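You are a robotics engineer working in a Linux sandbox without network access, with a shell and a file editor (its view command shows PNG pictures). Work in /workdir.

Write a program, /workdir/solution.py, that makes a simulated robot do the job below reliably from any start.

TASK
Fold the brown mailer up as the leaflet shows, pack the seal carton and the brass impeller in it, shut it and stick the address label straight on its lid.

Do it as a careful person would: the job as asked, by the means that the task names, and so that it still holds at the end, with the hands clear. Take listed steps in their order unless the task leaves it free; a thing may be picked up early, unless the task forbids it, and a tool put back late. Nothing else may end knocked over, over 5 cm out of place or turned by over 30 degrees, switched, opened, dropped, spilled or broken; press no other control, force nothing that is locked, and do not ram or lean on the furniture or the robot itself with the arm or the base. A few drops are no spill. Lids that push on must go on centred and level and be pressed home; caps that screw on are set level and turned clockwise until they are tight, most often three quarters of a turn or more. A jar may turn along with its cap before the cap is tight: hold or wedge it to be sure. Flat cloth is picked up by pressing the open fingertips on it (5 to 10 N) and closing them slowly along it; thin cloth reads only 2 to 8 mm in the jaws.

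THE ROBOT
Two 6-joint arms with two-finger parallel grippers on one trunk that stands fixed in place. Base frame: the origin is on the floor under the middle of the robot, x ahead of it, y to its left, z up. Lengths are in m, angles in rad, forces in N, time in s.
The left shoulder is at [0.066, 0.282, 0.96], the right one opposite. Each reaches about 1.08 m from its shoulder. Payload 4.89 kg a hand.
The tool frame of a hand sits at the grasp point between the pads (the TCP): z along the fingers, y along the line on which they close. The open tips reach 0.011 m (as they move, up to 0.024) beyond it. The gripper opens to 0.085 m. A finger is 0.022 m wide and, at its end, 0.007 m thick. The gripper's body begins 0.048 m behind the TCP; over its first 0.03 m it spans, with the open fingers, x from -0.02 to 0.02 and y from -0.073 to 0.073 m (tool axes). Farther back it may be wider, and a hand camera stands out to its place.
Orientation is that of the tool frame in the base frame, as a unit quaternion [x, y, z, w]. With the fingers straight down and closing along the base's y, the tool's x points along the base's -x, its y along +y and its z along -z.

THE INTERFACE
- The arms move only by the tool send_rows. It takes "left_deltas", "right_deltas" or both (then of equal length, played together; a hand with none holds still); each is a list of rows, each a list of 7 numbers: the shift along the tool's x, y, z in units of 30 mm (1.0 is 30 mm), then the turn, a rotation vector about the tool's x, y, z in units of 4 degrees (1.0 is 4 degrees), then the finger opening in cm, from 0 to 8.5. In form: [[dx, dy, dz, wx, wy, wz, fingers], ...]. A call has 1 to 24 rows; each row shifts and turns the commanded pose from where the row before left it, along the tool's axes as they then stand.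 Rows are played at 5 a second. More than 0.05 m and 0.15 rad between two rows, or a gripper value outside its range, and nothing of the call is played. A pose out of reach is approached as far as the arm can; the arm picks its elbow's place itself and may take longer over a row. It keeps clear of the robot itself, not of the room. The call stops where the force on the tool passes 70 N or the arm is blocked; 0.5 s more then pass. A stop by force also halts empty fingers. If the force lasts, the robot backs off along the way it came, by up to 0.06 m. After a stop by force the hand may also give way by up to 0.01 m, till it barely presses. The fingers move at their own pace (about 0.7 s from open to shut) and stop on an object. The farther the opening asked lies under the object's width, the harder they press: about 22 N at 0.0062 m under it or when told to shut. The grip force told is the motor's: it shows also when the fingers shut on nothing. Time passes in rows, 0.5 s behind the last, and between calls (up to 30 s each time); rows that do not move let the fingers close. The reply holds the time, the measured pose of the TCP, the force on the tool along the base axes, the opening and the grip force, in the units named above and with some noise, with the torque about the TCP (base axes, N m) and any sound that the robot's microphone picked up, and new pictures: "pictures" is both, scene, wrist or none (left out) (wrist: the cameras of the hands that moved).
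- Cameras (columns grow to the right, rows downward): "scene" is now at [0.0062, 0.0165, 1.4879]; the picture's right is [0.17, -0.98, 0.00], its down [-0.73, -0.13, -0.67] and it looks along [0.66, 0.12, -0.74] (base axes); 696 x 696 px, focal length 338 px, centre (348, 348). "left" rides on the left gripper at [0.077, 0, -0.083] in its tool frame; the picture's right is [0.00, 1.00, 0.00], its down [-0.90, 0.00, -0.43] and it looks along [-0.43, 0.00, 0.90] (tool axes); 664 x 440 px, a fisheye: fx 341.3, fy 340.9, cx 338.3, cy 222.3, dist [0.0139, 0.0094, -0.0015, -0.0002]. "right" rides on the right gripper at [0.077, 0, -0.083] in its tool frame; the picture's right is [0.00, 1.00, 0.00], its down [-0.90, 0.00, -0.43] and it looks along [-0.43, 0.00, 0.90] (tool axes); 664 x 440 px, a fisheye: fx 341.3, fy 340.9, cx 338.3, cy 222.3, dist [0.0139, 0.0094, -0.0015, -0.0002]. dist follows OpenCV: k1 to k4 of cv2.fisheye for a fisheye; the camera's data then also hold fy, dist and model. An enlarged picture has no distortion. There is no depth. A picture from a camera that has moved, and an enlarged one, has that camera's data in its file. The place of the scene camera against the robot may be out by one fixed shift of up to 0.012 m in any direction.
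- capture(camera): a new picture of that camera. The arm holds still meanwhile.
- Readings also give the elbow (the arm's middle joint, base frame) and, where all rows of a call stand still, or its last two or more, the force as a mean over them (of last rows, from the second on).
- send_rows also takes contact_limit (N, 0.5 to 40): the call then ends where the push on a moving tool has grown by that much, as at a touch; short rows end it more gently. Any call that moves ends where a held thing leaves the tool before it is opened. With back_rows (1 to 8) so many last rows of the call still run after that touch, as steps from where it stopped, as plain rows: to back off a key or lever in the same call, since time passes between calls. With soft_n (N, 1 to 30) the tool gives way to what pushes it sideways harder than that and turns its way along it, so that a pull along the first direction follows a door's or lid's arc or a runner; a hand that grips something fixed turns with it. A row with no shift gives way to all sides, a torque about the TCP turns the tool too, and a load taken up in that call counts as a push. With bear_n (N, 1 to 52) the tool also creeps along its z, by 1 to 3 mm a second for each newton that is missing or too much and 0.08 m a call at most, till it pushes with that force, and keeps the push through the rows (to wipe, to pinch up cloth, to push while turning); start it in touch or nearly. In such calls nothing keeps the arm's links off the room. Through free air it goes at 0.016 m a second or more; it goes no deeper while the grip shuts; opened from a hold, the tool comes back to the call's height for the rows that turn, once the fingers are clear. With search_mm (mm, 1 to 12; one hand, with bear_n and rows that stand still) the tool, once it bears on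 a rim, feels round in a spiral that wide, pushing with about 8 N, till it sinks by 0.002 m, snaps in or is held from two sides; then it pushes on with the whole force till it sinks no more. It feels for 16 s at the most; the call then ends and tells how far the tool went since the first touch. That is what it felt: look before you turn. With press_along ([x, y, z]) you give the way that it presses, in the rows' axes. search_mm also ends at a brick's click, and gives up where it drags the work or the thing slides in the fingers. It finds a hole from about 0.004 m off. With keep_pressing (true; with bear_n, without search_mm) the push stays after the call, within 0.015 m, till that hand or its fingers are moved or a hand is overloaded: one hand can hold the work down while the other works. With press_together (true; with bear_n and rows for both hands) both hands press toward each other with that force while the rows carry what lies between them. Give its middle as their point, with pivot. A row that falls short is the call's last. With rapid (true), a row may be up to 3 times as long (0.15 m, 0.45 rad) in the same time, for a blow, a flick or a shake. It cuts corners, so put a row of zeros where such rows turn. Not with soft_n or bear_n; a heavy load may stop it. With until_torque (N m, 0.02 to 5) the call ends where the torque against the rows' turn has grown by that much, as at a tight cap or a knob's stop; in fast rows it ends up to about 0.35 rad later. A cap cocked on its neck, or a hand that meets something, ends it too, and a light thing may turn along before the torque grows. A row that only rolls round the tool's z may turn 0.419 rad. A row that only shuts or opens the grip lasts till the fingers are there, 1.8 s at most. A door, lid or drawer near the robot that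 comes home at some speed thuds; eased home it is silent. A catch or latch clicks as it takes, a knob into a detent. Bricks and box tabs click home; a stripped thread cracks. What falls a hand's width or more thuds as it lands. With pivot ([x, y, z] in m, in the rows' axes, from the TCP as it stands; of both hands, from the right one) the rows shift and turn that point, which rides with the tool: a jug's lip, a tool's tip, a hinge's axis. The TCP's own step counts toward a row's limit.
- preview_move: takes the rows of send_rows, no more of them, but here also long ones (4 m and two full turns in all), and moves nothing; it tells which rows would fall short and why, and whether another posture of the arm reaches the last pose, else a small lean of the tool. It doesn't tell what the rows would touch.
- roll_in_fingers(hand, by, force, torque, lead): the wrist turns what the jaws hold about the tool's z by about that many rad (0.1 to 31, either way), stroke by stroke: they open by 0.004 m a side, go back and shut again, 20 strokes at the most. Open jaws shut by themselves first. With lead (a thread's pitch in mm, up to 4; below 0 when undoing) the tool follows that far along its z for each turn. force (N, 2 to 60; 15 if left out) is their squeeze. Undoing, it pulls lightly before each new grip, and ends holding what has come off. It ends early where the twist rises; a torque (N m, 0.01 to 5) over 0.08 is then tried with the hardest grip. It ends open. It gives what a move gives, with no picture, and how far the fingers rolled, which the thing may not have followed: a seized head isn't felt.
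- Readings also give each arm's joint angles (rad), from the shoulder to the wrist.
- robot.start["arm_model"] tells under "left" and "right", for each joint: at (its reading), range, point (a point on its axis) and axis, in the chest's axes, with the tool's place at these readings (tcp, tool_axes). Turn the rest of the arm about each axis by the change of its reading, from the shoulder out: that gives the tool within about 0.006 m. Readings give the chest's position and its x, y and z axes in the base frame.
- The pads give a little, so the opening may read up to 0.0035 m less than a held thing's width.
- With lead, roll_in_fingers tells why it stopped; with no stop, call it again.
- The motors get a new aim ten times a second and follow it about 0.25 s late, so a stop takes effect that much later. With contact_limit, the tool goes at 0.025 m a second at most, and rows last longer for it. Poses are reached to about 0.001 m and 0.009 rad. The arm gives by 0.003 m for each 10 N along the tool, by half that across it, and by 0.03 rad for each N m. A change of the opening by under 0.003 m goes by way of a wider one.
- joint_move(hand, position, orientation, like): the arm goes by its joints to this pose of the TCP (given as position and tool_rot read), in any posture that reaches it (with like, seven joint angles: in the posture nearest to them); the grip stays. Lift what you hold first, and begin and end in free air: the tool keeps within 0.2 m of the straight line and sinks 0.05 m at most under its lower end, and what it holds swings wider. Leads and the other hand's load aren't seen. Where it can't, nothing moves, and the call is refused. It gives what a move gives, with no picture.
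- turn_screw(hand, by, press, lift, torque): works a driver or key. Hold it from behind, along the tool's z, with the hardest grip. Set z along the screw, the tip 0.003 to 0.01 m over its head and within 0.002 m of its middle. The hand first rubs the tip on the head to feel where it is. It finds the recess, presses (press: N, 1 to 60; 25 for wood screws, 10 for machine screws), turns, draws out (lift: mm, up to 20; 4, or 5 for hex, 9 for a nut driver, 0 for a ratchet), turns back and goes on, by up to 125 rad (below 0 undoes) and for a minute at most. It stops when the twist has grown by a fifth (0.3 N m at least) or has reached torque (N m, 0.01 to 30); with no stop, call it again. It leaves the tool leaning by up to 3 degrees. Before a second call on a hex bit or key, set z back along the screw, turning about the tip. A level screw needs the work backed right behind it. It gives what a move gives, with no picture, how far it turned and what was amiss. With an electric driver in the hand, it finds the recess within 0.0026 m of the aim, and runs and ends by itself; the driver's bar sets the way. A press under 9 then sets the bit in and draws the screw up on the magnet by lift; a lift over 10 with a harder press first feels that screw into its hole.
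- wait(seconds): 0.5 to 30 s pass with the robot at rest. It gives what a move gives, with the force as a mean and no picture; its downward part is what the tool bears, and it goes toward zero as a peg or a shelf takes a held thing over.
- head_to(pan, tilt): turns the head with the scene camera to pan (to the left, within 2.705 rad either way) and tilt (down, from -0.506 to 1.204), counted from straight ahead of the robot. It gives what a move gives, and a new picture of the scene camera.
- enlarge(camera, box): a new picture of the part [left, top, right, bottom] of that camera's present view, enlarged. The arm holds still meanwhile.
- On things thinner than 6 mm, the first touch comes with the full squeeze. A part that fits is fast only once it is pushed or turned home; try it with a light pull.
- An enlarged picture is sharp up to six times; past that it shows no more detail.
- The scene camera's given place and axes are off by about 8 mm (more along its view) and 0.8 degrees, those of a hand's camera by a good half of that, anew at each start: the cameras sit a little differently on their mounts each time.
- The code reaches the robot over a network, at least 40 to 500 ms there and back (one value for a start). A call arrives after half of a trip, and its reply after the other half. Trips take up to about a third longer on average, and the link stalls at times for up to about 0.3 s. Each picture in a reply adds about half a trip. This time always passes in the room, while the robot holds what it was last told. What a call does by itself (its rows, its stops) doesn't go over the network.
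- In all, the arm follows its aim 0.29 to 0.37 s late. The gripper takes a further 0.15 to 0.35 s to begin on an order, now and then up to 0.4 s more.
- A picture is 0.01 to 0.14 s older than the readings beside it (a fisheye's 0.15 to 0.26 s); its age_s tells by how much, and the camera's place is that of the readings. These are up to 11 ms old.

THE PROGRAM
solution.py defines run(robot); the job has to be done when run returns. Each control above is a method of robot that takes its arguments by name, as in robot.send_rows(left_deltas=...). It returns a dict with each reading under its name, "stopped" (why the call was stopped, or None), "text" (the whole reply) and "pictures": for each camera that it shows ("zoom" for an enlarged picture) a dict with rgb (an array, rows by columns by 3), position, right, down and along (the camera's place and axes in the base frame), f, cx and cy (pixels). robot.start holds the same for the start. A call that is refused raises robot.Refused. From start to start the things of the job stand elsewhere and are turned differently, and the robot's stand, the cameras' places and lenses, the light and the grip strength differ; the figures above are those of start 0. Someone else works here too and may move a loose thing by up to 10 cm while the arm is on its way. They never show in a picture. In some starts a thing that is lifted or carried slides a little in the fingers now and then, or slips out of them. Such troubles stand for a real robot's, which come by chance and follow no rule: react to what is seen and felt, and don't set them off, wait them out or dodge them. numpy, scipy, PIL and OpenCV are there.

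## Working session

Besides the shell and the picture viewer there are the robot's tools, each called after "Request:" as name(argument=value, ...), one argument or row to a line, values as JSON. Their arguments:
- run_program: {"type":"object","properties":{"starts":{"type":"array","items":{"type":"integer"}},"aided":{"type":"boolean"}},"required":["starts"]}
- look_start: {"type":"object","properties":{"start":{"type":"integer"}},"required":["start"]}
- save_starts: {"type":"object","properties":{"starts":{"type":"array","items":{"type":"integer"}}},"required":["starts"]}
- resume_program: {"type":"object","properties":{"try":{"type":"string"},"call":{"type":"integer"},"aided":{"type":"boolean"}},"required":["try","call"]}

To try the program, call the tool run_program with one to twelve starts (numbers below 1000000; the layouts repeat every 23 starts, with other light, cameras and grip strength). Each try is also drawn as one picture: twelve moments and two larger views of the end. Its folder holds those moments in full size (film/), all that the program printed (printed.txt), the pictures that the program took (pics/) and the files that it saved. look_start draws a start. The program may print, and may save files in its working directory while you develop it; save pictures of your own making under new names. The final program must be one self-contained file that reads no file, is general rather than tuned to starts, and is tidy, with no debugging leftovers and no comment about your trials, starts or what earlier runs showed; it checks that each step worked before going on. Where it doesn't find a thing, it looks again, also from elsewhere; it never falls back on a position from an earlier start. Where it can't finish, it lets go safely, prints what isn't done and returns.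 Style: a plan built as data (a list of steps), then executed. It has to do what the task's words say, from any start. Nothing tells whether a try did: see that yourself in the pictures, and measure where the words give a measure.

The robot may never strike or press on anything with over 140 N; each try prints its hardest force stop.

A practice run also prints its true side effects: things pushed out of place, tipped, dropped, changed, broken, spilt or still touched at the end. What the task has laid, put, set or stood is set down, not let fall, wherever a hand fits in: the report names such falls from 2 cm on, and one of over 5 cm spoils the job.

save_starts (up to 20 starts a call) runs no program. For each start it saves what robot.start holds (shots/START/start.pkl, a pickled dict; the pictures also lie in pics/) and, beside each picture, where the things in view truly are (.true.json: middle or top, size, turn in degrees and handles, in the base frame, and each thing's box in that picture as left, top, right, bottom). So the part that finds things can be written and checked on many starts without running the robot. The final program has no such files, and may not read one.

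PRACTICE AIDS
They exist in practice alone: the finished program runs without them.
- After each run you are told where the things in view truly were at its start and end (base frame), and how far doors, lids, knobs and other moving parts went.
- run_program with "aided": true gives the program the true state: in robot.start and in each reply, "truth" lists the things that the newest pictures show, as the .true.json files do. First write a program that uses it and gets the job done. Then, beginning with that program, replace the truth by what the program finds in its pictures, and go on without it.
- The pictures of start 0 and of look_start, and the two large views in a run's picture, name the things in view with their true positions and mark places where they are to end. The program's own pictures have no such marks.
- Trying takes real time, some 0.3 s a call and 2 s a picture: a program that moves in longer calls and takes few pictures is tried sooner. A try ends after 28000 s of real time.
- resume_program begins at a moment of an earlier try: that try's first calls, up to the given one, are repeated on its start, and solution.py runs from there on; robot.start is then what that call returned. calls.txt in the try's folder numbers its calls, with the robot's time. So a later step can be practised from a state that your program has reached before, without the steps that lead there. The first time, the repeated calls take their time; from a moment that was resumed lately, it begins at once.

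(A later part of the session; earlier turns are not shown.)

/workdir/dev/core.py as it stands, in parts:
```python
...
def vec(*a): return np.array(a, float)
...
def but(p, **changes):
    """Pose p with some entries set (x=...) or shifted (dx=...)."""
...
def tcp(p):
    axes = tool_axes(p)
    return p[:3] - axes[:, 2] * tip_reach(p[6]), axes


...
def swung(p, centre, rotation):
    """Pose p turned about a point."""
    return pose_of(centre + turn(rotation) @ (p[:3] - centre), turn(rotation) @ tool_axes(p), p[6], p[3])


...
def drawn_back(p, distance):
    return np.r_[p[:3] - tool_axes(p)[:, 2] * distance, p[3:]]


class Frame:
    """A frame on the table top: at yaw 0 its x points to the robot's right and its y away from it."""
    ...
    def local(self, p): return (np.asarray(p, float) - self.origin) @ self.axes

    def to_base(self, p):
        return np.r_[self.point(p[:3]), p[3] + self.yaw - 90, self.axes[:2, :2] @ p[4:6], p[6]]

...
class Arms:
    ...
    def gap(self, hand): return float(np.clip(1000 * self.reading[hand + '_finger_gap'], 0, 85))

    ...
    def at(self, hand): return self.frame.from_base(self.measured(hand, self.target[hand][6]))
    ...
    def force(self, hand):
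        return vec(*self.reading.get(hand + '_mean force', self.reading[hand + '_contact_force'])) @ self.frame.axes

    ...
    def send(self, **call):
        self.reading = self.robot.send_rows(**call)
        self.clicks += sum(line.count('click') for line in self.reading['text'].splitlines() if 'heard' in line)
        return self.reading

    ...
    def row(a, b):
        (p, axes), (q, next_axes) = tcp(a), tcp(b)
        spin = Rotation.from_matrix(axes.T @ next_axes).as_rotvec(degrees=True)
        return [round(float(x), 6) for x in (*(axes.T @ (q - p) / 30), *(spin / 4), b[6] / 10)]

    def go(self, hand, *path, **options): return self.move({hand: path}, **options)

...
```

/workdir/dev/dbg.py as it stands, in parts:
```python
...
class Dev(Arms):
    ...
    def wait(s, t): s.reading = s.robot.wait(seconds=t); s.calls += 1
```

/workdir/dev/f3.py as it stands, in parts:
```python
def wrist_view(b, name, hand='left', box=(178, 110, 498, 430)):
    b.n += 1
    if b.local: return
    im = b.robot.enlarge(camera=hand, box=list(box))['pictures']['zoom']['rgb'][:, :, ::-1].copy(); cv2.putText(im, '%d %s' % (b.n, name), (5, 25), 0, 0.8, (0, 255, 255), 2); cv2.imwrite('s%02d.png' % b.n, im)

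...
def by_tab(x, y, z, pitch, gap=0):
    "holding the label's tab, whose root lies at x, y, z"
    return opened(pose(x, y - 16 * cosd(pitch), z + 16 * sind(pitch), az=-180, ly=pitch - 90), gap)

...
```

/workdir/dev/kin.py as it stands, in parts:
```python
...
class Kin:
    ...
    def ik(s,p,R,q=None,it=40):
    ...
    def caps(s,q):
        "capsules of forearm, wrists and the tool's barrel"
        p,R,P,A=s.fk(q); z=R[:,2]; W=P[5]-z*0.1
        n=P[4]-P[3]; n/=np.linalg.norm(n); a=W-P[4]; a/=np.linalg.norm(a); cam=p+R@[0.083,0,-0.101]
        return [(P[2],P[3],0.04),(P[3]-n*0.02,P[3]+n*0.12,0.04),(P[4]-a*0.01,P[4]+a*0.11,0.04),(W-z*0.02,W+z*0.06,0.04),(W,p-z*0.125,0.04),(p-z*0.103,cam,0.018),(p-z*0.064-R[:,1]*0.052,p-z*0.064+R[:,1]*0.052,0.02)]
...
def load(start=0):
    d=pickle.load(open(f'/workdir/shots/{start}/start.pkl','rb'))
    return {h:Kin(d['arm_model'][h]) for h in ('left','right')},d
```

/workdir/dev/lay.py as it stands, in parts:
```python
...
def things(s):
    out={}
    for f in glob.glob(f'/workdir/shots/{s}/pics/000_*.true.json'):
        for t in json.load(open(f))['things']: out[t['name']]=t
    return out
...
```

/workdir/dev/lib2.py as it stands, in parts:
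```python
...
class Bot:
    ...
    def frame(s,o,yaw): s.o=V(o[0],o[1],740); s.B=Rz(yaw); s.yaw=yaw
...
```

View /tmp/a.png

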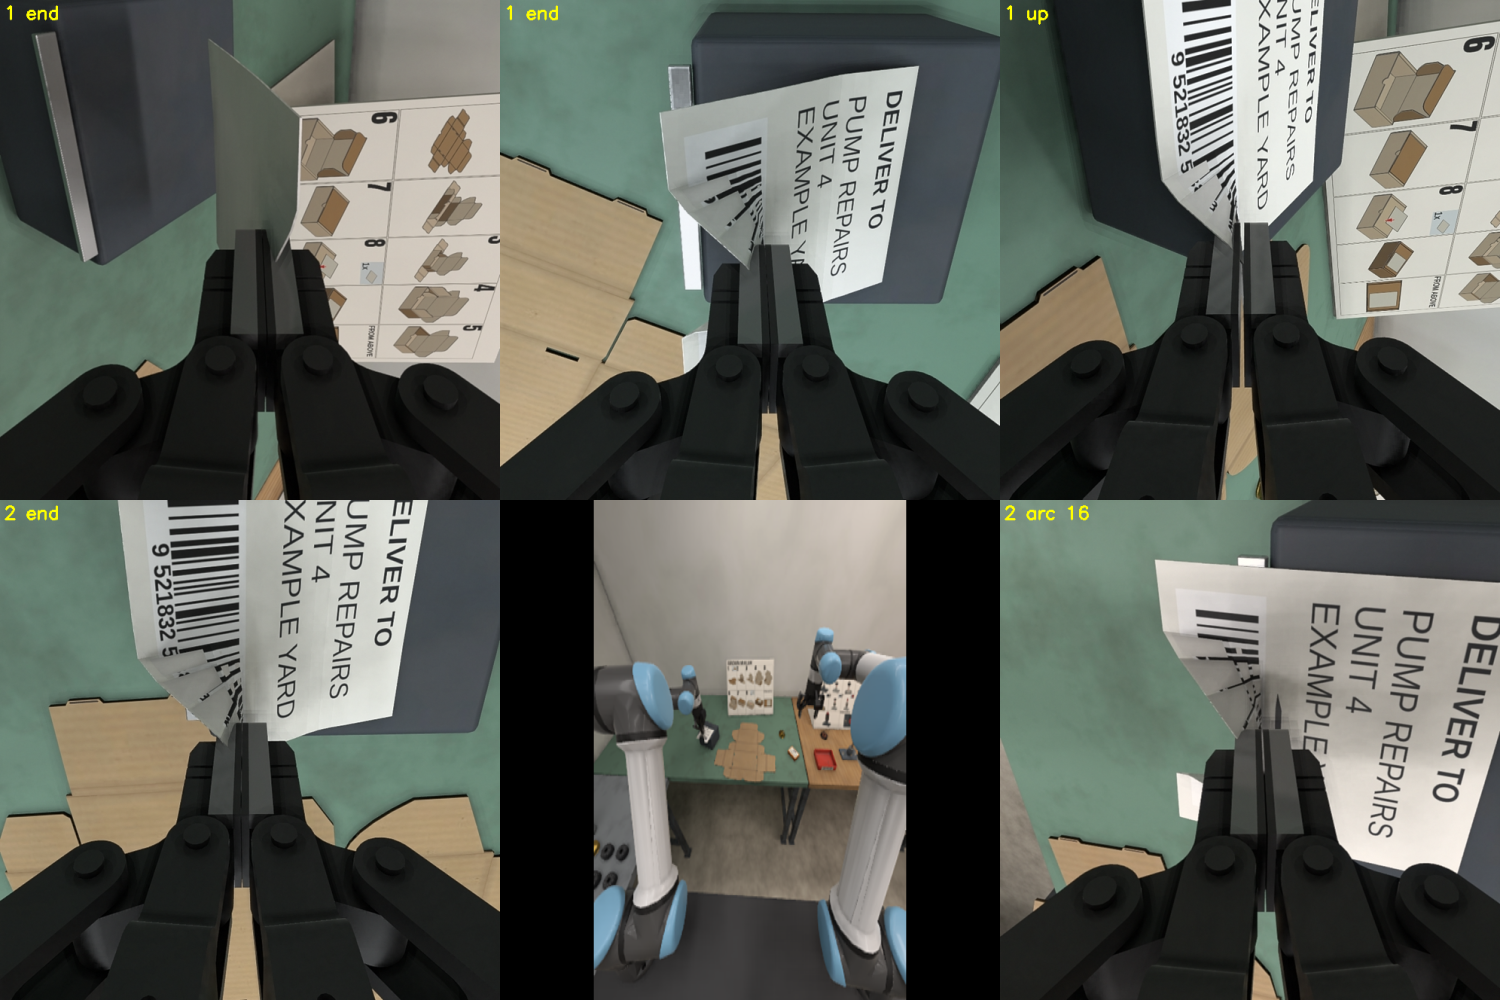

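```bash
cd /workdir/dev; cat > f4.py <<'EOF'

def peel_test(b, hand):
    hand = 'left'; t = [t for t in b.robot.start['truth'] if 'address' in t['name']][0]; b.frame = Frame(1000 * t['centre'][0], 1000 * t['centre'][1], t['yaw'] + 90)
    mode = {857: 'static', 858: 'side', 809: 'roll', 765: 'pulse', 798: 'light'}[round(1000 * t['centre'][0])]; print('mode', mode)
    g = lambda pitch, gap=0, dy=0, dz=0: by_tab(0, -15.8 + dy, 75 + dz, pitch, gap)
    b.go(hand, but(drawn_back(g(32, 46), 70), dz=30), drawn_back(g(32, 46), 40)); b.go(hand, g(32, 46), step=15, still=1)
    b.go(hand, g(32, 10), still=1); b.go(hand, g(32), still=4); P = 100 if mode == 'light' else 90; b.go(hand, g(P), still=3)
    z0 = b.at(hand)[2]; t0 = b.reading['time_s']; out = []; c = vec(0, -15.8, 75)
    def to(p, rows):
        b.target[hand], a = b.frame.to_base(p), b.target[hand]; b.send(left_deltas=[b.row(a, b.target[hand])] + [[0] * 7] * rows)
        out.append('%.0f:%s' % (b.reading['time_s'] - t0, ','.join('%.1f' % x for x in b.force(hand))))
    for i in range(22):
        s = (-1) ** i; p = g(P, 0, 0.5, 3)
        if mode == 'static': p = g(P, 0, 1.5, 4)
        if mode == 'light': p = g(P, 0, 0, 1.5)
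        if mode == 'side': p = but(p, dx=2 * s)
        if mode == 'roll': p = swung(p, c, [0, 5 * s, 0])
        if mode == 'pulse': p = g(P, 0, 1.5 + 1.5 * s, 2 + 3 * s)
        to(p, 2)
        if np.linalg.norm(b.force(hand)) < 0.9 and (mode != 'pulse' or s > 0): out.append('FREE'); break
    print(' '.join(out))
def run(robot):
    b = Dev(robot); peel_test(b, 0)
EOF
cd ..; cat dev/core.py dev/dbg.py dev/f1.py dev/f2.py dev/f3.py dev/f4.py > solution.py
```

```text
(no output)
```

Request:
run_program(
  starts=[0,9,7,4,8],
  aided=true,
)

```text
start 0: the program ran to its end; ended at 25 s after 15 calls; force stops 0; side effects: ml label is still touched; picture: runs/039_start0/film.png
truly, at the start (base frame, m): brown mailer middle [0.724, 0.101, 0.741], turned -103.0 degrees; seal carton middle [0.834, -0.19, 0.749], turned -50.0 degrees; brown mailer inside top [0.728, 0.1, 0.743], turned -103.0 degrees; brass impeller middle [0.728, -0.191, 0.749], turned 21.0 degrees; address label middle [0.857, 0.378, 0.815], turned -76.0 degrees; brown mailer left front ear middle [0.666, 0.233, 0.741], turned to -0.0 degrees (shut 90.0, open 0.0); brown mailer left inner wall middle [0.769, 0.29, 0.741], turned to 0.0 degrees (shut 90.0, open 0.0); brown mailer left wall top middle [0.761, 0.257, 0.741], turned to 0.0 degrees (shut 90.0, open 0.0); brown mailer left outer wall middle [0.753, 0.223, 0.741], turned to -0.0 degrees (shut 90.0, open 0.0); brown mailer front wall middle [0.639, 0.122, 0.741], turned to 0.0 degrees (shut 90.0, open 0.0); label feeder middle [0.891, 0.387, 0.777], turned -76.0 degrees; brown mailer left back ear middle [0.835, 0.193, 0.741], turned to 0.0 degrees (shut 90.0, open 0.0); brown mailer right inner wall middle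 [0.679, -0.088, 0.741], turned to 0.0 degrees (shut 90.0, open 0.0); brown mailer right wall top middle [0.687, -0.054, 0.741], turned to 0.0 degrees (shut 90.0, open 0.0); brown mailer right front ear middle [0.613, 0.009, 0.741], turned to -0.0 degrees (shut 90.0, open 0.0); brown mailer right outer wall middle [0.695, -0.02, 0.741], turned to -0.0 degrees (shut 90.0, open 0.0)
truly, at the end (base frame, m): brown mailer middle [0.724, 0.101, 0.741], turned -103.0 degrees; seal carton middle [0.834, -0.19, 0.749], turned -50.0 degrees; brown mailer inside top [0.728, 0.1, 0.743], turned -103.0 degrees; brass impeller middle [0.728, -0.191, 0.749], turned 21.0 degrees; address label middle [0.858, 0.378, 0.833], turned -76.0 degrees; label feeder middle [0.891, 0.386, 0.777], turned -76.0 degrees; brown mailer left inner wall middle [0.769, 0.29, 0.741], turned to 0.0 degrees (shut 90.0, open 0.0); brown mailer left wall top middle [0.761, 0.257, 0.741], turned to 0.0 degrees (shut 90.0, open 0.0); brown mailer left outer wall middle [0.753, 0.223, 0.741], turned to -0.0 degrees (shut 90.0, open 0.0); brown mailer left back ear middle [0.835, 0.193, 0.741], turned to 0.0 degrees (shut 90.0, open 0.0); brown mailer left lid wing middle [0.919, 0.163, 0.741], turned to 0.0 degrees (shut 90.0, open 0.0); brown mailer left front ear middle [0.666, 0.233, 0.741], turned to -0.0 degrees (shut 90.0, open 0.0); brown mailer back wall middle [0.81, 0.081, 0.741], turned to -0.0 degrees (shut 90.0, open 0.0); brown mailer lid middle [0.894, 0.061, 0.741], turned to -0.0 degrees (shut 90.0, open 0.0); brown mailer front wall middle [0.639, 0.122, 0.741], turned to 0.0 degrees (shut 90.0, open 0.0); brown mailer right inner wall middle [0.679, -0.088, 0.741], turned to 0.0 degrees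 (shut 90.0, open 0.0)
truly, parts that move: brown mailer left front ear turns from 90 (shut) to 0 (open) degrees: -0 at the start, -0 to -0 on the way, -0 at the end; brown mailer left inner wall turns from 90 (shut) to 0 (open) degrees: 0 at the start, 0 to 0 on the way, 0 at the end; brown mailer left wall top turns from 90 (shut) to 0 (open) degrees: 0 at the start, 0 to 0 on the way, 0 at the end; brown mailer left outer wall turns from 90 (shut) to 0 (open) degrees: -0 at the start, -0 to -0 on the way, -0 at the end; brown mailer front wall turns from 90 (shut) to 0 (open) degrees: 0 at the start, 0 to 0 on the way, 0 at the end; brown mailer left back ear turns from 90 (shut) to 0 (open) degrees: 0 at the start, 0 to 0 on the way, 0 at the end; brown mailer right inner wall turns from 90 (shut) to 0 (open) degrees: 0 at the start, 0 to 0 on the way, 0 at the end; brown mailer right wall top turns from 90 (shut) to 0 (open) degrees: 0 at the start, 0 to 0 on the way, 0 at the end
mode static
1:0.1,-1.0,-10.3 3:-0.9,-0.7,-10.5 4:-0.9,-1.2,-10.2 5:-0.7,-1.4,-10.2 7:-1.1,-1.5,-9.8 8:-1.8,-1.9,-9.6 9:-1.8,-2.0,-9.5 11:-1.7,-2.9,-8.7 12:-0.9,-2.0,-4.5 13:-0.0,0.2,-0.1 FREE

start 9: the program ran to its end; ended at 42 s after 27 calls; force stops 0; side effects: ml label is still touched; picture: runs/039_start9/film.png
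truly, at the start (base frame, m): brown mailer middle [0.729, 0.074, 0.741], turned -101.0 degrees; seal carton middle [0.762, -0.312, 0.749], turned -167.0 degrees; brown mailer inside top [0.733, 0.073, 0.743], turned -101.0 degrees; brass impeller middle [0.876, -0.177, 0.749], turned 13.0 degrees; address label middle [0.858, 0.358, 0.815], turned -105.0 degrees; brown mailer left front ear middle [0.667, 0.204, 0.741], turned to -0.0 degrees (shut 90.0, open 0.0); brown mailer left inner wall middle [0.768, 0.265, 0.741], turned to 0.0 degrees (shut 90.0, open 0.0); brown mailer left wall top middle [0.761, 0.231, 0.741], turned to 0.0 degrees (shut 90.0, open 0.0); brown mailer left outer wall middle [0.754, 0.197, 0.741], turned to -0.0 degrees (shut 90.0, open 0.0); brown mailer right inner wall middle [0.691, -0.116, 0.741], turned to 0.0 degrees (shut 90.0, open 0.0); brown mailer right wall top middle [0.698, -0.082, 0.741], turned to 0.0 degrees (shut 90.0, open 0.0); brown mailer front wall middle [0.643, 0.092, 0.741], turned to 0.0 degrees (shut 90.0, open 0.0); brown mailer right outer wall middle [0.705, -0.048, 0.741], turned to -0.0 degrees (shut 90.0, open 0.0); label feeder middle [0.892, 0.349, 0.777], turned -105.0 degrees; brown mailer left back ear middle [0.837, 0.17, 0.741], turned to 0.0 degrees (shut 90.0, open 0.0); brown mailer right back ear middle [0.791, -0.056, 0.741], turned to 0.0 degrees (shut 90.0, open 0.0)
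truly, at the end (base frame, m): brown mailer middle [0.729, 0.074, 0.741], turned -101.0 degrees; seal carton middle [0.762, -0.312, 0.749], turned -167.0 degrees; brown mailer inside top [0.733, 0.073, 0.743], turned -101.0 degrees; brass impeller middle [0.876, -0.177, 0.749], turned 13.0 degrees; address label middle [0.856, 0.357, 0.831], turned -104.0 degrees; label feeder middle [0.891, 0.348, 0.777], turned -104.0 degrees; brown mailer left inner wall middle [0.768, 0.265, 0.741], turned to 0.0 degrees (shut 90.0, open 0.0); brown mailer left wall top middle [0.761, 0.231, 0.741], turned to 0.0 degrees (shut 90.0, open 0.0); brown mailer left outer wall middle [0.754, 0.197, 0.741], turned to -0.0 degrees (shut 90.0, open 0.0); brown mailer left back ear middle [0.837, 0.17, 0.741], turned to 0.0 degrees (shut 90.0, open 0.0); brown mailer left lid wing middle [0.922, 0.143, 0.741], turned to 0.0 degrees (shut 90.0, open 0.0); brown mailer left front ear middle [0.667, 0.204, 0.741], turned to -0.0 degrees (shut 90.0, open 0.0); brown mailer right inner wall middle [0.691, -0.116, 0.741], turned to 0.0 degrees (shut 90.0, open 0.0); brown mailer back wall middle [0.816, 0.057, 0.741], turned to -0.0 degrees (shut 90.0, open 0.0); brown mailer right wall top middle [0.698, -0.082, 0.741], turned to 0.0 degrees (shut 90.0, open 0.0); brown mailer lid middle [0.9, 0.04, 0.741], turned to -0.0 degrees (shut 90.0, open 0.0)
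truly, parts that move: brown mailer left front ear turns from 90 (shut) to 0 (open) degrees: -0 at the start, -0 to -0 on the way, -0 at the end; brown mailer left inner wall turns from 90 (shut) to 0 (open) degrees: 0 at the start, 0 to 0 on the way, 0 at the end; brown mailer left wall top turns from 90 (shut) to 0 (open) degrees: 0 at the start, 0 to 0 on the way, 0 at the end; brown mailer left outer wall turns from 90 (shut) to 0 (open) degrees: -0 at the start, -0 to -0 on the way, -0 at the end; brown mailer right inner wall turns from 90 (shut) to 0 (open) degrees: 0 at the start, 0 to 0 on the way, 0 at the end; brown mailer right wall top turns from 90 (shut) to 0 (open) degrees: 0 at the start, 0 to 0 on the way, 0 at the end; brown mailer front wall turns from 90 (shut) to 0 (open) degrees: 0 at the start, 0 to 0 on the way, 0 at the end; brown mailer right outer wall turns from 90 (shut) to 0 (open) degrees: -0 at the start, -0 to -0 on the way, -0 at the end
mode side
1:-5.3,-1.3,-7.5 3:1.4,-1.8,-8.7 4:-4.5,-3.1,-8.6 5:2.1,-2.1,-9.1 7:-4.2,-3.2,-8.3 8:2.9,-3.5,-8.4 9:-3.6,-3.7,-8.4 11:3.0,-4.2,-7.8 12:-5.3,-4.5,-7.7 14:3.2,-4.9,-7.5 15:-5.2,-4.4,-7.8 16:3.1,-4.9,-7.1 18:-2.6,-5.1,-6.0 19:4.1,-5.9,-6.5 20:-4.8,-6.7,-6.3 22:1.3,-6.0,-6.4 23:-4.7,-6.6,-5.8 24:1.9,-6.3,-5.4 26:-4.6,-6.7,-5.6 27:1.8,-6.6,-5.4 28:-4.6,-5.8,-6.4 30:3.1,-5.4,-5.5

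start 7: the program crashed; ended at 16 s after 7 calls; force stops 0; side effects: ml label is still touched; picture: runs/039_start7/film.png
truly, at the start (base frame, m): brown mailer middle [0.718, 0.066, 0.741], turned -94.0 degrees; seal carton middle [0.766, -0.3, 0.749], turned 39.0 degrees; brown mailer inside top [0.722, 0.066, 0.743], turned -94.0 degrees; brass impeller middle [0.911, -0.233, 0.749], turned 105.0 degrees; address label middle [0.809, 0.376, 0.815], turned -110.0 degrees; brown mailer left front ear middle [0.639, 0.187, 0.741], turned to -0.0 degrees (shut 90.0, open 0.0); brown mailer front wall middle [0.63, 0.072, 0.741], turned to 0.0 degrees (shut 90.0, open 0.0); scrap tray middle [0.73, -0.52, 0.755], turned -90.0 degrees; brown mailer right inner wall middle [0.704, -0.128, 0.741], turned to 0.0 degrees (shut 90.0, open 0.0); brown mailer left outer wall middle [0.726, 0.191, 0.741], turned to -0.0 degrees (shut 90.0, open 0.0); brown mailer left wall top middle [0.728, 0.226, 0.741], turned to 0.0 degrees (shut 90.0, open 0.0); brown mailer left inner wall middle [0.731, 0.26, 0.741], turned to 0.0 degrees (shut 90.0, open 0.0); brown mailer right wall top middle [0.707, -0.093, 0.741], turned to 0.0 degrees (shut 90.0, open 0.0); brown mailer right outer wall middle [0.709, -0.059, 0.741], turned to -0.0 degrees (shut 90.0, open 0.0); brown mailer right front ear middle [0.623, -0.043, 0.741], turned to -0.0 degrees (shut 90.0, open 0.0); brown mailer right back ear middle [0.796, -0.054, 0.741], turned to 0.0 degrees (shut 90.0, open 0.0)
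truly, at the end (base frame, m): brown mailer middle [0.718, 0.066, 0.741], turned -94.0 degrees; seal carton middle [0.766, -0.3, 0.749], turned 39.0 degrees; brown mailer inside top [0.722, 0.066, 0.743], turned -94.0 degrees; brass impeller middle [0.911, -0.233, 0.749], turned 105.0 degrees; address label middle [0.809, 0.376, 0.831], turned -110.0 degrees; label feeder middle [0.842, 0.364, 0.777], turned -110.0 degrees; brown mailer left inner wall middle [0.731, 0.26, 0.741], turned to 0.0 degrees (shut 90.0, open 0.0); brown mailer left wall top middle [0.728, 0.226, 0.741], turned to 0.0 degrees (shut 90.0, open 0.0); brown mailer left outer wall middle [0.726, 0.191, 0.741], turned to -0.0 degrees (shut 90.0, open 0.0); brown mailer left back ear middle [0.812, 0.175, 0.741], turned to 0.0 degrees (shut 90.0, open 0.0); brown mailer left lid wing middle [0.899, 0.159, 0.741], turned to 0.0 degrees (shut 90.0, open 0.0); brown mailer left front ear middle [0.639, 0.187, 0.741], turned to -0.0 degrees (shut 90.0, open 0.0); scrap tray middle [0.73, -0.52, 0.755], turned -90.0 degrees; brown mailer right inner wall middle [0.704, -0.128, 0.741], turned to 0.0 degrees (shut 90.0, open 0.0); brown mailer back wall middle [0.805, 0.06, 0.741], turned to -0.0 degrees (shut 90.0, open 0.0); brown mailer right wall top middle [0.707, -0.093, 0.741], turned to 0.0 degrees (shut 90.0, open 0.0)
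truly, parts that move: brown mailer left front ear turns from 90 (shut) to 0 (open) degrees: -0 at the start, -0 to -0 on the way, -0 at the end; brown mailer front wall turns from 90 (shut) to 0 (open) degrees: 0 at the start, 0 to 0 on the way, 0 at the end; brown mailer right inner wall turns from 90 (shut) to 0 (open) degrees: 0 at the start, 0 to 0 on the way, 0 at the end; brown mailer left outer wall turns from 90 (shut) to 0 (open) degrees: -0 at the start, -0 to -0 on the way, -0 at the end; brown mailer left wall top turns from 90 (shut) to 0 (open) degrees: 0 at the start, 0 to 0 on the way, 0 at the end; brown mailer left inner wall turns from 90 (shut) to 0 (open) degrees: 0 at the start, 0 to 0 on the way, 0 at the end; brown mailer right wall top turns from 90 (shut) to 0 (open) degrees: 0 at the start, 0 to 0 on the way, 0 at the end; brown mailer right outer wall turns from 90 (shut) to 0 (open) degrees: -0 at the start, -0 to -0 on the way, -0 at the end
mode roll
Traceback (most recent call last):
  File "solution.py", line 515, in run
    b = Dev(robot); peel_test(b, 0)
                    ~~~~~~~~~^^^^^^
  File "solution.py", line 511, in peel_test
    to(p, 2)
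    ~~^^^^^^
  File "solution.py", line 502, in to
    b.target[hand], a = b.frame.to_base(p), b.target[hand]; b.send(left_deltas=[b.row(a, b.target[hand])] + [[0] * 7] * rows)
                                                            ~~~~~~^^^^^^^^^^^^^^^^^^^^^^^^^^^^^^^^^^^^^^^^^^^^^^^^^^^^^^^^^^^
  File "solution.py", line 199, in send
    r = super().send(**k); s.calls += 1
  File "solution.py", line 121, in send
    self.reading = self.robot.send_rows(**call)
                   ~~~~~~~~~~~~~~~~~~~~^^^^^^^^
Refused: row 1 steps farther than a row can; nothing moved

start 4: the program ran to its end; ended at 44 s after 27 calls; force stops 0; side effects: ml label is still touched; picture: runs/039_start4/film.png
truly, at the start (base frame, m): brown mailer middle [0.745, 0.057, 0.741], turned -92.0 degrees; seal carton middle [0.825, -0.208, 0.749], turned -134.0 degrees; brown mailer inside top [0.749, 0.057, 0.743], turned -92.0 degrees; brass impeller middle [0.919, -0.165, 0.749], turned 149.0 degrees; address label middle [0.765, 0.419, 0.815], turned -110.0 degrees; label feeder middle [0.798, 0.407, 0.777], turned -110.0 degrees; brown mailer right inner wall middle [0.737, -0.137, 0.741], turned to 0.0 degrees (shut 90.0, open 0.0); brown mailer left inner wall middle [0.752, 0.251, 0.741], turned to 0.0 degrees (shut 90.0, open 0.0); brown mailer left wall top middle [0.751, 0.216, 0.741], turned to 0.0 degrees (shut 90.0, open 0.0); brown mailer left front ear middle [0.663, 0.175, 0.741], turned to -0.0 degrees (shut 90.0, open 0.0); brown mailer right wall top middle [0.739, -0.103, 0.741], turned to 0.0 degrees (shut 90.0, open 0.0); scrap tray middle [0.73, -0.47, 0.755], turned -90.0 degrees; brown mailer right front ear middle [0.654, -0.055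, 0.741], turned to -0.0 degrees (shut 90.0, open 0.0); brown mailer left outer wall middle [0.75, 0.182, 0.741], turned to -0.0 degrees (shut 90.0, open 0.0); brown mailer right outer wall middle [0.74, -0.068, 0.741], turned to -0.0 degrees (shut 90.0, open 0.0); brown mailer left back ear middle [0.836, 0.168, 0.741], turned to 0.0 degrees (shut 90.0, open 0.0)
truly, at the end (base frame, m): brown mailer middle [0.745, 0.057, 0.741], turned -92.0 degrees; seal carton middle [0.825, -0.208, 0.749], turned -134.0 degrees; brown mailer inside top [0.749, 0.057, 0.743], turned -92.0 degrees; brass impeller middle [0.919, -0.165, 0.749], turned 149.0 degrees; address label middle [0.765, 0.419, 0.831], turned -110.0 degrees; label feeder middle [0.799, 0.407, 0.777], turned -110.0 degrees; brown mailer left inner wall middle [0.752, 0.251, 0.741], turned to 0.0 degrees (shut 90.0, open 0.0); brown mailer left wall top middle [0.751, 0.216, 0.741], turned to 0.0 degrees (shut 90.0, open 0.0); brown mailer left outer wall middle [0.75, 0.182, 0.741], turned to -0.0 degrees (shut 90.0, open 0.0); brown mailer left front ear middle [0.663, 0.175, 0.741], turned to -0.0 degrees (shut 90.0, open 0.0); brown mailer left back ear middle [0.836, 0.168, 0.741], turned to 0.0 degrees (shut 90.0, open 0.0); brown mailer left lid wing middle [0.924, 0.155, 0.741], turned to 0.0 degrees (shut 90.0, open 0.0); brown mailer right inner wall middle [0.737, -0.137, 0.741], turned to 0.0 degrees (shut 90.0, open 0.0); brown mailer right wall top middle [0.739, -0.103, 0.741], turned to 0.0 degrees (shut 90.0, open 0.0); scrap tray middle [0.73, -0.47, 0.755], turned -90.0 degrees; brown mailer right front ear middle [0.654, -0.055, 0.741], turned to -0.0 degrees (shut 90.0, open 0.0)
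truly, parts that move: brown mailer right inner wall turns from 90 (shut) to 0 (open) degrees: 0 at the start, 0 to 0 on the way, 0 at the end; brown mailer left inner wall turns from 90 (shut) to 0 (open) degrees: 0 at the start, 0 to 0 on the way, 0 at the end; brown mailer left wall top turns from 90 (shut) to 0 (open) degrees: 0 at the start, 0 to 0 on the way, 0 at the end; brown mailer left front ear turns from 90 (shut) to 0 (open) degrees: -0 at the start, -0 to -0 on the way, -0 at the end; brown mailer right wall top turns from 90 (shut) to 0 (open) degrees: 0 at the start, 0 to 0 on the way, 0 at the end; brown mailer right front ear turns from 90 (shut) to 0 (open) degrees: -0 at the start, -0 to -0 on the way, -0 at the end; brown mailer left outer wall turns from 90 (shut) to 0 (open) degrees: -0 at the start, -0 to -0 on the way, -0 at the end; brown mailer right outer wall turns from 90 (shut) to 0 (open) degrees: -0 at the start, -0 to -0 on the way, -0 at the end
mode pulse
1:1.0,-4.2,-6.1 3:0.4,-2.0,1.9 4:0.6,-5.7,-5.0 6:2.1,-1.3,4.2 7:2.6,-5.3,-6.2 8:4.1,-3.6,4.5 10:3.5,-5.6,-5.2 11:4.3,-3.8,5.1 13:2.0,-7.4,-4.7 14:2.1,-3.5,4.2 15:3.9,-6.0,-5.0 17:2.5,-2.7,6.2 18:0.9,-5.5,-3.7 20:0.6,-3.0,4.4 21:0.7,-5.1,-6.5 22:2.9,-1.7,4.4 24:1.9,-6.1,-3.6 25:2.5,-1.4,3.7 26:0.6,-6.0,-3.5 28:1.0,-3.0,6.2 29:1.1,-5.7,-3.0 31:0.5,-2.8,6.0

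start 8: the program ran to its end; ended at 42 s after 27 calls; force stops 0; side effects: ml label is still touched; picture: runs/039_start8/film.png
truly, at the start (base frame, m): brown mailer middle [0.759, -0.02, 0.741], turned -110.0 degrees; seal carton middle [0.713, -0.35, 0.749], turned -28.0 degrees; brown mailer inside top [0.763, -0.021, 0.743], turned -110.0 degrees; brass impeller middle [0.877, -0.265, 0.749], turned -136.0 degrees; address label middle [0.798, 0.383, 0.815], turned -103.0 degrees; brown mailer left front ear middle [0.716, 0.118, 0.741], turned to -0.0 degrees (shut 90.0, open 0.0); scrap tray middle [0.73, -0.52, 0.755], turned -90.0 degrees; brown mailer front wall middle [0.676, 0.01, 0.741], turned to 0.0 degrees (shut 90.0, open 0.0); brown mailer right inner wall middle [0.693, -0.202, 0.741], turned to 0.0 degrees (shut 90.0, open 0.0); brown mailer right wall top middle [0.705, -0.17, 0.741], turned to 0.0 degrees (shut 90.0, open 0.0); brown mailer left outer wall middle [0.801, 0.098, 0.741], turned to -0.0 degrees (shut 90.0, open 0.0); brown mailer left wall top middle [0.813, 0.131, 0.741], turned to 0.0 degrees (shut 90.0, open 0.0); brown mailer left inner wall middle [0.825, 0.163, 0.741], turned to 0.0 degrees (shut 90.0, open 0.0); brown mailer right outer wall middle [0.716, -0.137, 0.741], turned to -0.0 degrees (shut 90.0, open 0.0); brown mailer right front ear middle [0.638, -0.098, 0.741], turned to -0.0 degrees (shut 90.0, open 0.0); brown mailer right back ear middle [0.801, -0.157, 0.741], turned to 0.0 degrees (shut 90.0, open 0.0)
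truly, at the end (base frame, m): brown mailer middle [0.759, -0.02, 0.741], turned -110.0 degrees; seal carton middle [0.713, -0.35, 0.749], turned -28.0 degrees; brown mailer inside top [0.763, -0.021, 0.743], turned -110.0 degrees; brass impeller middle [0.877, -0.265, 0.749], turned -136.0 degrees; address label middle [0.798, 0.384, 0.831], turned -104.0 degrees; label feeder middle [0.832, 0.375, 0.777], turned -104.0 degrees; brown mailer left inner wall middle [0.825, 0.163, 0.741], turned to 0.0 degrees (shut 90.0, open 0.0); brown mailer left wall top middle [0.813, 0.131, 0.741], turned to 0.0 degrees (shut 90.0, open 0.0); brown mailer left front ear middle [0.716, 0.118, 0.741], turned to -0.0 degrees (shut 90.0, open 0.0); brown mailer left outer wall middle [0.801, 0.098, 0.741], turned to -0.0 degrees (shut 90.0, open 0.0); brown mailer left back ear middle [0.879, 0.059, 0.741], turned to 0.0 degrees (shut 90.0, open 0.0); scrap tray middle [0.73, -0.52, 0.755], turned -90.0 degrees; brown mailer right inner wall middle [0.693, -0.202, 0.741], turned to 0.0 degrees (shut 90.0, open 0.0); brown mailer right wall top middle [0.705, -0.17, 0.741], turned to 0.0 degrees (shut 90.0, open 0.0); brown mailer front wall middle [0.676, 0.01, 0.741], turned to 0.0 degrees (shut 90.0, open 0.0); brown mailer left lid wing middle [0.959, 0.02, 0.741], turned to 0.0 degrees (shut 90.0, open 0.0)
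truly, parts that move: brown mailer left front ear turns from 90 (shut) to 0 (open) degrees: -0 at the start, -0 to -0 on the way, -0 at the end; brown mailer front wall turns from 90 (shut) to 0 (open) degrees: 0 at the start, 0 to 0 on the way, 0 at the end; brown mailer right inner wall turns from 90 (shut) to 0 (open) degrees: 0 at the start, 0 to 0 on the way, 0 at the end; brown mailer right wall top turns from 90 (shut) to 0 (open) degrees: 0 at the start, 0 to 0 on the way, 0 at the end; brown mailer left outer wall turns from 90 (shut) to 0 (open) degrees: -0 at the start, -0 to -0 on the way, -0 at the end; brown mailer left wall top turns from 90 (shut) to 0 (open) degrees: 0 at the start, 0 to 0 on the way, 0 at the end; brown mailer left inner wall turns from 90 (shut) to 0 (open) degrees: 0 at the start, 0 to 0 on the way, 0 at the end; brown mailer right outer wall turns from 90 (shut) to 0 (open) degrees: -0 at the start, -0 to -0 on the way, -0 at the end
mode light
1:3.1,-0.0,-1.8 3:3.2,-0.0,-2.0 4:3.7,0.4,-2.3 5:3.7,0.2,-2.3 7:4.1,0.0,-2.5 8:4.0,0.1,-2.5 9:4.4,0.3,-2.0 11:3.9,0.5,-1.8 12:3.8,-0.0,-1.8 13:3.6,0.3,-1.7 15:3.6,0.2,-1.6 16:4.1,0.3,-1.6 17:4.3,-0.0,-1.7 19:4.0,0.2,-1.7 20:4.2,0.3,-1.8 21:3.9,0.4,-1.8 22:3.7,0.3,-1.7 24:3.8,0.3,-1.9 25:4.0,0.4,-1.7 26:3.7,0.4,-1.7 28:4.0,0.2,-1.8 29:4.3,0.3,-1.9
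```

```bash
cd /workdir/dev; cat > /tmp/k.py <<'EOF'
import sys; sys.path.insert(0,'/workdir/dev')
from kin import *; from lay import things
exec(open('/workdir/dev/core.py').read()); exec(open('/workdir/dev/f3.py').read().split('def take_label')[0])
np.set_printoptions(precision=2,suppress=True,linewidth=200)
K,d=load(0); k=K['left']; print(k.rng.T, k.at)
rng=np.random.default_rng(0)
for s in (0,1,4,6,18,19):
    t=things(s)['address label']; F=Frame(1000*t['centre'][0],1000*t['centre'][1],t['yaw']+90)
    for az in (-180,0):
        p=by_tab(0,-15.8,75,3); p[3]=az; P,R=tcp(F.to_base(p)); sols=[]
        for i in range(40):
            q,e=k.ik(P/1000,R,k.rng[:,0]+rng.random(6)*(k.rng[:,1]-k.rng[:,0]),60)
            if e<1e-3 and not any(np.abs(q-x).max()<0.05 for x in sols): sols.append(q)
        for q in sols:
            C=k.caps(q); print(s,az,q,'low %.3f'%min(min(a[2],b[2])-r if max(a[0],b[0])>0.50 else 1 for a,b,r in C[:4]))
EOF
python3 /tmp/k.py
```

```text
[[-2.97 -1.66  0.03 -1.15 -2.97 -3.05]
 [ 2.97  1.95  2.86  4.76  2.97  3.05]] [-0.04  0.26  1.52  1.78  1.57 -0.04]
0 -180 [-0.04  1.21  1.67  4.4   1.78 -1.56] low 0.680
0 -180 [-0.04  0.78  1.8   0.95 -1.78  1.58] low 0.780
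0 0 [-0.04  1.21  1.67  4.4   1.78  1.58] low 0.680
0 0 [-0.04  0.78  1.8   0.95 -1.78 -1.56] low 0.780
1 -180 [-0.19  0.59  2.35  1.31 -1.4   1.56] low 1.000
1 0 [-0.19  0.59  2.35  1.31 -1.4  -1.58] low 1.000
4 -180 [-0.54  0.68  2.05  1.08 -0.68  1.51] low 0.787
4 -180 [-0.54  1.18  1.92  4.59  0.68 -1.64] low 0.787
4 0 [-0.54  1.18  1.92  4.59  0.68  1.51] low 0.787
4 0 [-0.54  0.68  2.05  1.08 -0.68 -1.64] low 0.787
6 -180 [-0.46  1.3   1.34  4.13  0.69 -1.63] low 0.680
6 -180 [-0.46  0.93  1.44  0.72 -0.69  1.51] low 0.780
6 0 [-0.46  0.93  1.44  0.72 -0.69 -1.63] low 0.780
6 0 [-0.46  1.3   1.34  4.13  0.69  1.51] low 0.680
18 -180 [-0.17  1.3   1.34  4.16  1.13 -1.6 ] low 0.680
18 -180 [-0.17  0.93  1.46  0.76 -1.13  1.55] low 0.780
18 0 [-0.17  0.93  1.46  0.76 -1.13 -1.6 ] low 0.780
18 0 [-0.17  1.3   1.34  4.16  1.13  1.55] low 0.680
19 -180 [ 0.28  1.28  1.4   4.18  2.37 -1.52] low 0.680
19 -180 [ 0.28  0.91  1.5   0.76 -2.37  1.62] low 0.780
19 0 [ 0.28  0.91  1.5   0.76 -2.37 -1.52] low 0.780
19 0 [0.28 1.28 1.4  4.18 2.37 1.62] low 0.680
```

```bash
cd /workdir/dev; cat > f4.py <<'EOF'

def lab(b): return ' '.join('%s%s/%d' % (t['name'][0], b.frame.local(1000 * np.array(t['centre'])).round(), t['tilt']) for t in b.reading['truth'] if 'label' in t['name'])
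def peel_test(b, hand):
    hand = 'left'; t = [t for t in b.robot.start['truth'] if 'address' in t['name']][0]; b.frame = Frame(1000 * t['centre'][0], 1000 * t['centre'][1], t['yaw'] + 90)
    mode = {857: 'lift', 858: 'draw'}[round(1000 * t['centre'][0])]; print('mode', mode)
    g = lambda pitch, gap=0, dy=0, dz=0: by_tab(0, -15.8 + dy, 75 + dz, pitch, gap)
    def rep(n): print(n, 't%.0f' % b.reading['time_s'], b.at(hand)[:3], 'F', b.force(hand), 'g%.1f' % b.gap(hand), lab(b))
    def to(n, p, **k): b.go(hand, p, **{'step': 3, 'still': 3, **k}); rep(n)
    p = b.frame.to_base(but(drawn_back(g(1, 85), 70), dz=80)); P, R = tcp(p)
    b.reading = b.robot.joint_move(hand=hand, position=list(P / 1000), orientation=list(Rotation.from_matrix(R).as_quat()), like=[-0.1, 0.7, 0, 1.8, 0.95, -1.6, 1.58]); b.target[hand] = p; print(b.reading['left_joint angles'])
    b.go(hand, drawn_back(g(1, 30), 40)); b.go(hand, g(1, 30, 3), step=15, still=1); b.go(hand, g(1, 0, 3), still=5); b.robot.capture(camera='left'); rep('shut')
    if mode == 'lift':
        for d in (1.5, 3, 5, 8): to('up %.1f' % d, g(1, 0, 3, d)); 
        b.wait(8); rep('wait'); wrist_view(b, 'up')
        for d in (15, 30): to('up %d' % d, g(1, 0, 3 + 0.5 * d, d))
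    else:
        for d in (1.5, 3, 5, 8): to('out %.1f' % d, g(1, 0, 3 - d, 0))
        b.wait(5); rep('wait')
        for d in (3, 6): to('down %d' % d, g(1, 0, -5, -d))
        for d in (0, 4, 8): to('up %d' % d, g(1, 0, -5, d))
    wrist_view(b, 'end')
def run(robot):
    b = Dev(robot); peel_test(b, 0)
EOF
cd ..; cat dev/core.py dev/dbg.py dev/f1.py dev/f2.py dev/f3.py dev/f4.py > solution.py
```

```text
(no output)
```

Request:
run_program(
  starts=[0,9],
  aided=true,
)

```text
start 0: the program ran to its end; ended at 30 s after 14 calls; force stops 0; side effects: ml label is still touched; picture: runs/040_start0/film.png
truly, at the start (base frame, m): brown mailer middle [0.724, 0.101, 0.741], turned -103.0 degrees; seal carton middle [0.834, -0.19, 0.749], turned -50.0 degrees; brown mailer inside top [0.728, 0.1, 0.743], turned -103.0 degrees; brass impeller middle [0.728, -0.191, 0.749], turned 21.0 degrees; address label middle [0.857, 0.378, 0.815], turned -76.0 degrees; brown mailer left front ear middle [0.666, 0.233, 0.741], turned to -0.0 degrees (shut 90.0, open 0.0); brown mailer left inner wall middle [0.769, 0.29, 0.741], turned to 0.0 degrees (shut 90.0, open 0.0); brown mailer left wall top middle [0.761, 0.257, 0.741], turned to 0.0 degrees (shut 90.0, open 0.0); brown mailer left outer wall middle [0.753, 0.223, 0.741], turned to -0.0 degrees (shut 90.0, open 0.0); brown mailer front wall middle [0.639, 0.122, 0.741], turned to 0.0 degrees (shut 90.0, open 0.0); label feeder middle [0.891, 0.387, 0.777], turned -76.0 degrees; brown mailer left back ear middle [0.835, 0.193, 0.741], turned to 0.0 degrees (shut 90.0, open 0.0); brown mailer right inner wall middle [0.679, -0.088, 0.741], turned to 0.0 degrees (shut 90.0, open 0.0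); brown mailer right wall top middle [0.687, -0.054, 0.741], turned to 0.0 degrees (shut 90.0, open 0.0); brown mailer right front ear middle [0.613, 0.009, 0.741], turned to -0.0 degrees (shut 90.0, open 0.0); brown mailer right outer wall middle [0.695, -0.02, 0.741], turned to -0.0 degrees (shut 90.0, open 0.0)
truly, at the end (base frame, m): brown mailer middle [0.724, 0.101, 0.741], turned -103.0 degrees; seal carton middle [0.834, -0.19, 0.749], turned -50.0 degrees; brown mailer inside top [0.728, 0.1, 0.743], turned -103.0 degrees; brass impeller middle [0.728, -0.191, 0.749], turned 21.0 degrees; address label middle [0.87, 0.383, 0.834], turned -77.0 degrees; label feeder middle [0.897, 0.389, 0.789], turned -77.0 degrees; brown mailer left inner wall middle [0.769, 0.29, 0.741], turned to 0.0 degrees (shut 90.0, open 0.0); brown mailer left wall top middle [0.761, 0.257, 0.741], turned to 0.0 degrees (shut 90.0, open 0.0); brown mailer left outer wall middle [0.753, 0.223, 0.741], turned to -0.0 degrees (shut 90.0, open 0.0); brown mailer left back ear middle [0.835, 0.193, 0.741], turned to 0.0 degrees (shut 90.0, open 0.0); brown mailer left front ear middle [0.666, 0.233, 0.741], turned to -0.0 degrees (shut 90.0, open 0.0); brown mailer left lid wing middle [0.919, 0.163, 0.741], turned to 0.0 degrees (shut 90.0, open 0.0); brown mailer back wall middle [0.81, 0.081, 0.741], turned to -0.0 degrees (shut 90.0, open 0.0); brown mailer front wall middle [0.639, 0.122, 0.741], turned to 0.0 degrees (shut 90.0, open 0.0); brown mailer lid middle [0.894, 0.061, 0.741], turned to -0.0 degrees (shut 90.0, open 0.0); brown mailer right inner wall middle [0.679, -0.088, 0.741], turned to 0.0 degrees (shut 90.0, open 0.0)
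truly, parts that move: brown mailer left front ear turns from 90 (shut) to 0 (open) degrees: -0 at the start, -0 to -0 on the way, -0 at the end; brown mailer left inner wall turns from 90 (shut) to 0 (open) degrees: 0 at the start, 0 to 0 on the way, 0 at the end; brown mailer left wall top turns from 90 (shut) to 0 (open) degrees: 0 at the start, 0 to 0 on the way, 0 at the end; brown mailer left outer wall turns from 90 (shut) to 0 (open) degrees: -0 at the start, -0 to -0 on the way, -0 at the end; brown mailer front wall turns from 90 (shut) to 0 (open) degrees: 0 at the start, 0 to 0 on the way, 0 at the end; brown mailer left back ear turns from 90 (shut) to 0 (open) degrees: 0 at the start, 0 to 0 on the way, 0 at the end; brown mailer right inner wall turns from 90 (shut) to 0 (open) degrees: 0 at the start, 0 to 0 on the way, 0 at the end; brown mailer right wall top turns from 90 (shut) to 0 (open) degrees: 0 at the start, 0 to 0 on the way, 0 at the end
mode lift
[-0.007, 0.543, 0.0, 1.997, 0.949, -1.806, 1.574]
shut t10 [  0.6 -28.6  75.7] F [ 0.3  0.1 -0.1] g0.2 a[ 0.  0. 75.]/0 l[-1. 35. 37.]/0
up 1.5 t12 [  0.8 -28.6  76. ] F [ 1.3  0.1 -2.8] g0.2 a[ 0.  0. 75.]/0 l[-1. 35. 37.]/0
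up 3.0 t13 [  1.1 -28.9  76.1] F [ 4.5  3.7 -7.6] g0.2 a[ 0.  0. 76.]/0 l[-1. 35. 37.]/0
up 5.0 t15 [  0.8 -29.2  76.3] F [ 3.4  3.8 -9.3] g0.2 a[-1. -1. 76.]/0 l[-1. 35. 37.]/0
up 8.0 t16 [  0.  -29.3  77.8] F [  1.4   3.1 -12. ] g1.5 a[-1. -1. 77.]/0 l[-1. 34. 37.]/0
wait t25 [ -0.3 -28.7  80.5] F [  0.1   2.4 -12.6] g2.4 a[-2.  0. 79.]/1 l[-1. 35. 39.]/1
up 15 t27 [ -0.3 -22.5  86.9] F [ -0.1   0.3 -11.1] g0.7 a[-1.  7. 84.]/5 l[-1. 38. 43.]/5
up 30 t30 [ -0.5 -14.1 102.5] F [ -0.2   4.2 -14.9] g3.9 a[-2. 14. 94.]/12 l[-1. 41. 49.]/12

start 9: the program ran to its end; ended at 30 s after 16 calls; force stops 0; side effects: ml label is still touched; picture: runs/040_start9/film.png
truly, at the start (base frame, m): brown mailer middle [0.729, 0.074, 0.741], turned -101.0 degrees; seal carton middle [0.762, -0.312, 0.749], turned -167.0 degrees; brown mailer inside top [0.733, 0.073, 0.743], turned -101.0 degrees; brass impeller middle [0.876, -0.177, 0.749], turned 13.0 degrees; address label middle [0.858, 0.358, 0.815], turned -105.0 degrees; brown mailer left front ear middle [0.667, 0.204, 0.741], turned to -0.0 degrees (shut 90.0, open 0.0); brown mailer left inner wall middle [0.768, 0.265, 0.741], turned to 0.0 degrees (shut 90.0, open 0.0); brown mailer left wall top middle [0.761, 0.231, 0.741], turned to 0.0 degrees (shut 90.0, open 0.0); brown mailer left outer wall middle [0.754, 0.197, 0.741], turned to -0.0 degrees (shut 90.0, open 0.0); brown mailer right inner wall middle [0.691, -0.116, 0.741], turned to 0.0 degrees (shut 90.0, open 0.0); brown mailer right wall top middle [0.698, -0.082, 0.741], turned to 0.0 degrees (shut 90.0, open 0.0); brown mailer front wall middle [0.643, 0.092, 0.741], turned to 0.0 degrees (shut 90.0, open 0.0); brown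 mailer right outer wall middle [0.705, -0.048, 0.741], turned to -0.0 degrees (shut 90.0, open 0.0); label feeder middle [0.892, 0.349, 0.777], turned -105.0 degrees; brown mailer left back ear middle [0.837, 0.17, 0.741], turned to 0.0 degrees (shut 90.0, open 0.0); brown mailer right back ear middle [0.791, -0.056, 0.741], turned to 0.0 degrees (shut 90.0, open 0.0)
truly, at the end (base frame, m): brown mailer middle [0.729, 0.074, 0.741], turned -101.0 degrees; seal carton middle [0.762, -0.312, 0.749], turned -167.0 degrees; brown mailer inside top [0.733, 0.073, 0.743], turned -101.0 degrees; brass impeller middle [0.876, -0.177, 0.749], turned 13.0 degrees; address label middle [0.852, 0.358, 0.817], turned -102.0 degrees; label feeder middle [0.887, 0.351, 0.777], turned -102.0 degrees; brown mailer left inner wall middle [0.768, 0.265, 0.741], turned to 0.0 degrees (shut 90.0, open 0.0); brown mailer left wall top middle [0.761, 0.231, 0.741], turned to 0.0 degrees (shut 90.0, open 0.0); brown mailer left outer wall middle [0.754, 0.197, 0.741], turned to -0.0 degrees (shut 90.0, open 0.0); brown mailer left back ear middle [0.837, 0.17, 0.741], turned to 0.0 degrees (shut 90.0, open 0.0); brown mailer left front ear middle [0.667, 0.204, 0.741], turned to -0.0 degrees (shut 90.0, open 0.0); brown mailer left lid wing middle [0.922, 0.143, 0.741], turned to 0.0 degrees (shut 90.0, open 0.0); brown mailer right inner wall middle [0.691, -0.116, 0.741], turned to 0.0 degrees (shut 90.0, open 0.0); brown mailer back wall middle [0.816, 0.057, 0.741], turned to -0.0 degrees (shut 90.0, open 0.0); brown mailer front wall middle [0.643, 0.092, 0.741], turned to 0.0 degrees (shut 90.0, open 0.0); brown mailer right wall top middle [0.698, -0.082, 0.741], turned to 0.0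 degrees (shut 90.0, open 0.0)
truly, parts that move: brown mailer left front ear turns from 90 (shut) to 0 (open) degrees: -0 at the start, -0 to -0 on the way, -0 at the end; brown mailer left inner wall turns from 90 (shut) to 0 (open) degrees: 0 at the start, 0 to 0 on the way, 0 at the end; brown mailer left wall top turns from 90 (shut) to 0 (open) degrees: 0 at the start, 0 to 0 on the way, 0 at the end; brown mailer left outer wall turns from 90 (shut) to 0 (open) degrees: -0 at the start, -0 to -0 on the way, -0 at the end; brown mailer right inner wall turns from 90 (shut) to 0 (open) degrees: 0 at the start, 0 to 0 on the way, 0 at the end; brown mailer right wall top turns from 90 (shut) to 0 (open) degrees: 0 at the start, 0 to 0 on the way, 0 at the end; brown mailer front wall turns from 90 (shut) to 0 (open) degrees: 0 at the start, 0 to 0 on the way, 0 at the end; brown mailer right outer wall turns from 90 (shut) to 0 (open) degrees: -0 at the start, -0 to -0 on the way, -0 at the end
mode draw
[-0.38, 0.518, 0.0, 2.044, 0.969, -0.929, 1.557]
shut t9 [ -0.8 -28.5  75.6] F [-0.3 -0.5  2. ] g0.1 a[ 0.  0. 75.]/0 l[-0. 35. 37.]/0
out 1.5 t11 [ -0.9 -28.5  75.7] F [-1.6  2.8  0.9] g0.1 a[ 0.  0. 75.]/0 l[-0. 35. 37.]/0
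out 3.0 t13 [ -1.  -28.8  75.9] F [-3.1 13.6 -0.1] g0.1 a[ 0.  0. 75.]/0 l[-0. 35. 37.]/0
out 5.0 t14 [ -0.9 -30.2  75.7] F [-3.9 13.9  0.3] g0.1 a[ 0. -1. 75.]/0 l[ 0. 34. 37.]/0
out 8.0 t16 [ -0.1 -33.6  76. ] F [-2.5 14.5 -0.5] g0.1 a[ 0. -4. 75.]/0 l[-1. 32. 37.]/0
wait t21 [ -0.5 -34.9  75.5] F [-3.4 12.7 -0.1] g0.1 a[ 0. -4. 75.]/0 l[-1. 32. 37.]/0
down 3 t23 [ -1.  -35.   75.3] F [-3.9  6.9  5. ] g0.1 a[ 0. -4. 75.]/0 l[-1. 32. 37.]/0
down 6 t24 [ -1.2 -35.3  74.8] F [-4.1  8.2  9.3] g0.8 a[ 0. -4. 75.]/0 l[-1. 31. 37.]/0
up 0 t26 [ -1.  -35.4  75.7] F [-5.6 10.6  0.2] g0.5 a[ 0. -4. 75.]/0 l[-1. 31. 37.]/0
up 4 t28 [  0.1 -37.1  76.4] F [-3.   6.8 -6.5] g0.5 a[ 2. -6. 76.]/0 l[-1. 30. 37.]/0
up 8 t30 [  0.4 -37.2  78.7] F [ -2.3   3.6 -10.4] g1.9 a[ 2. -6. 77.]/0 l[-1. 30. 37.]/0
```

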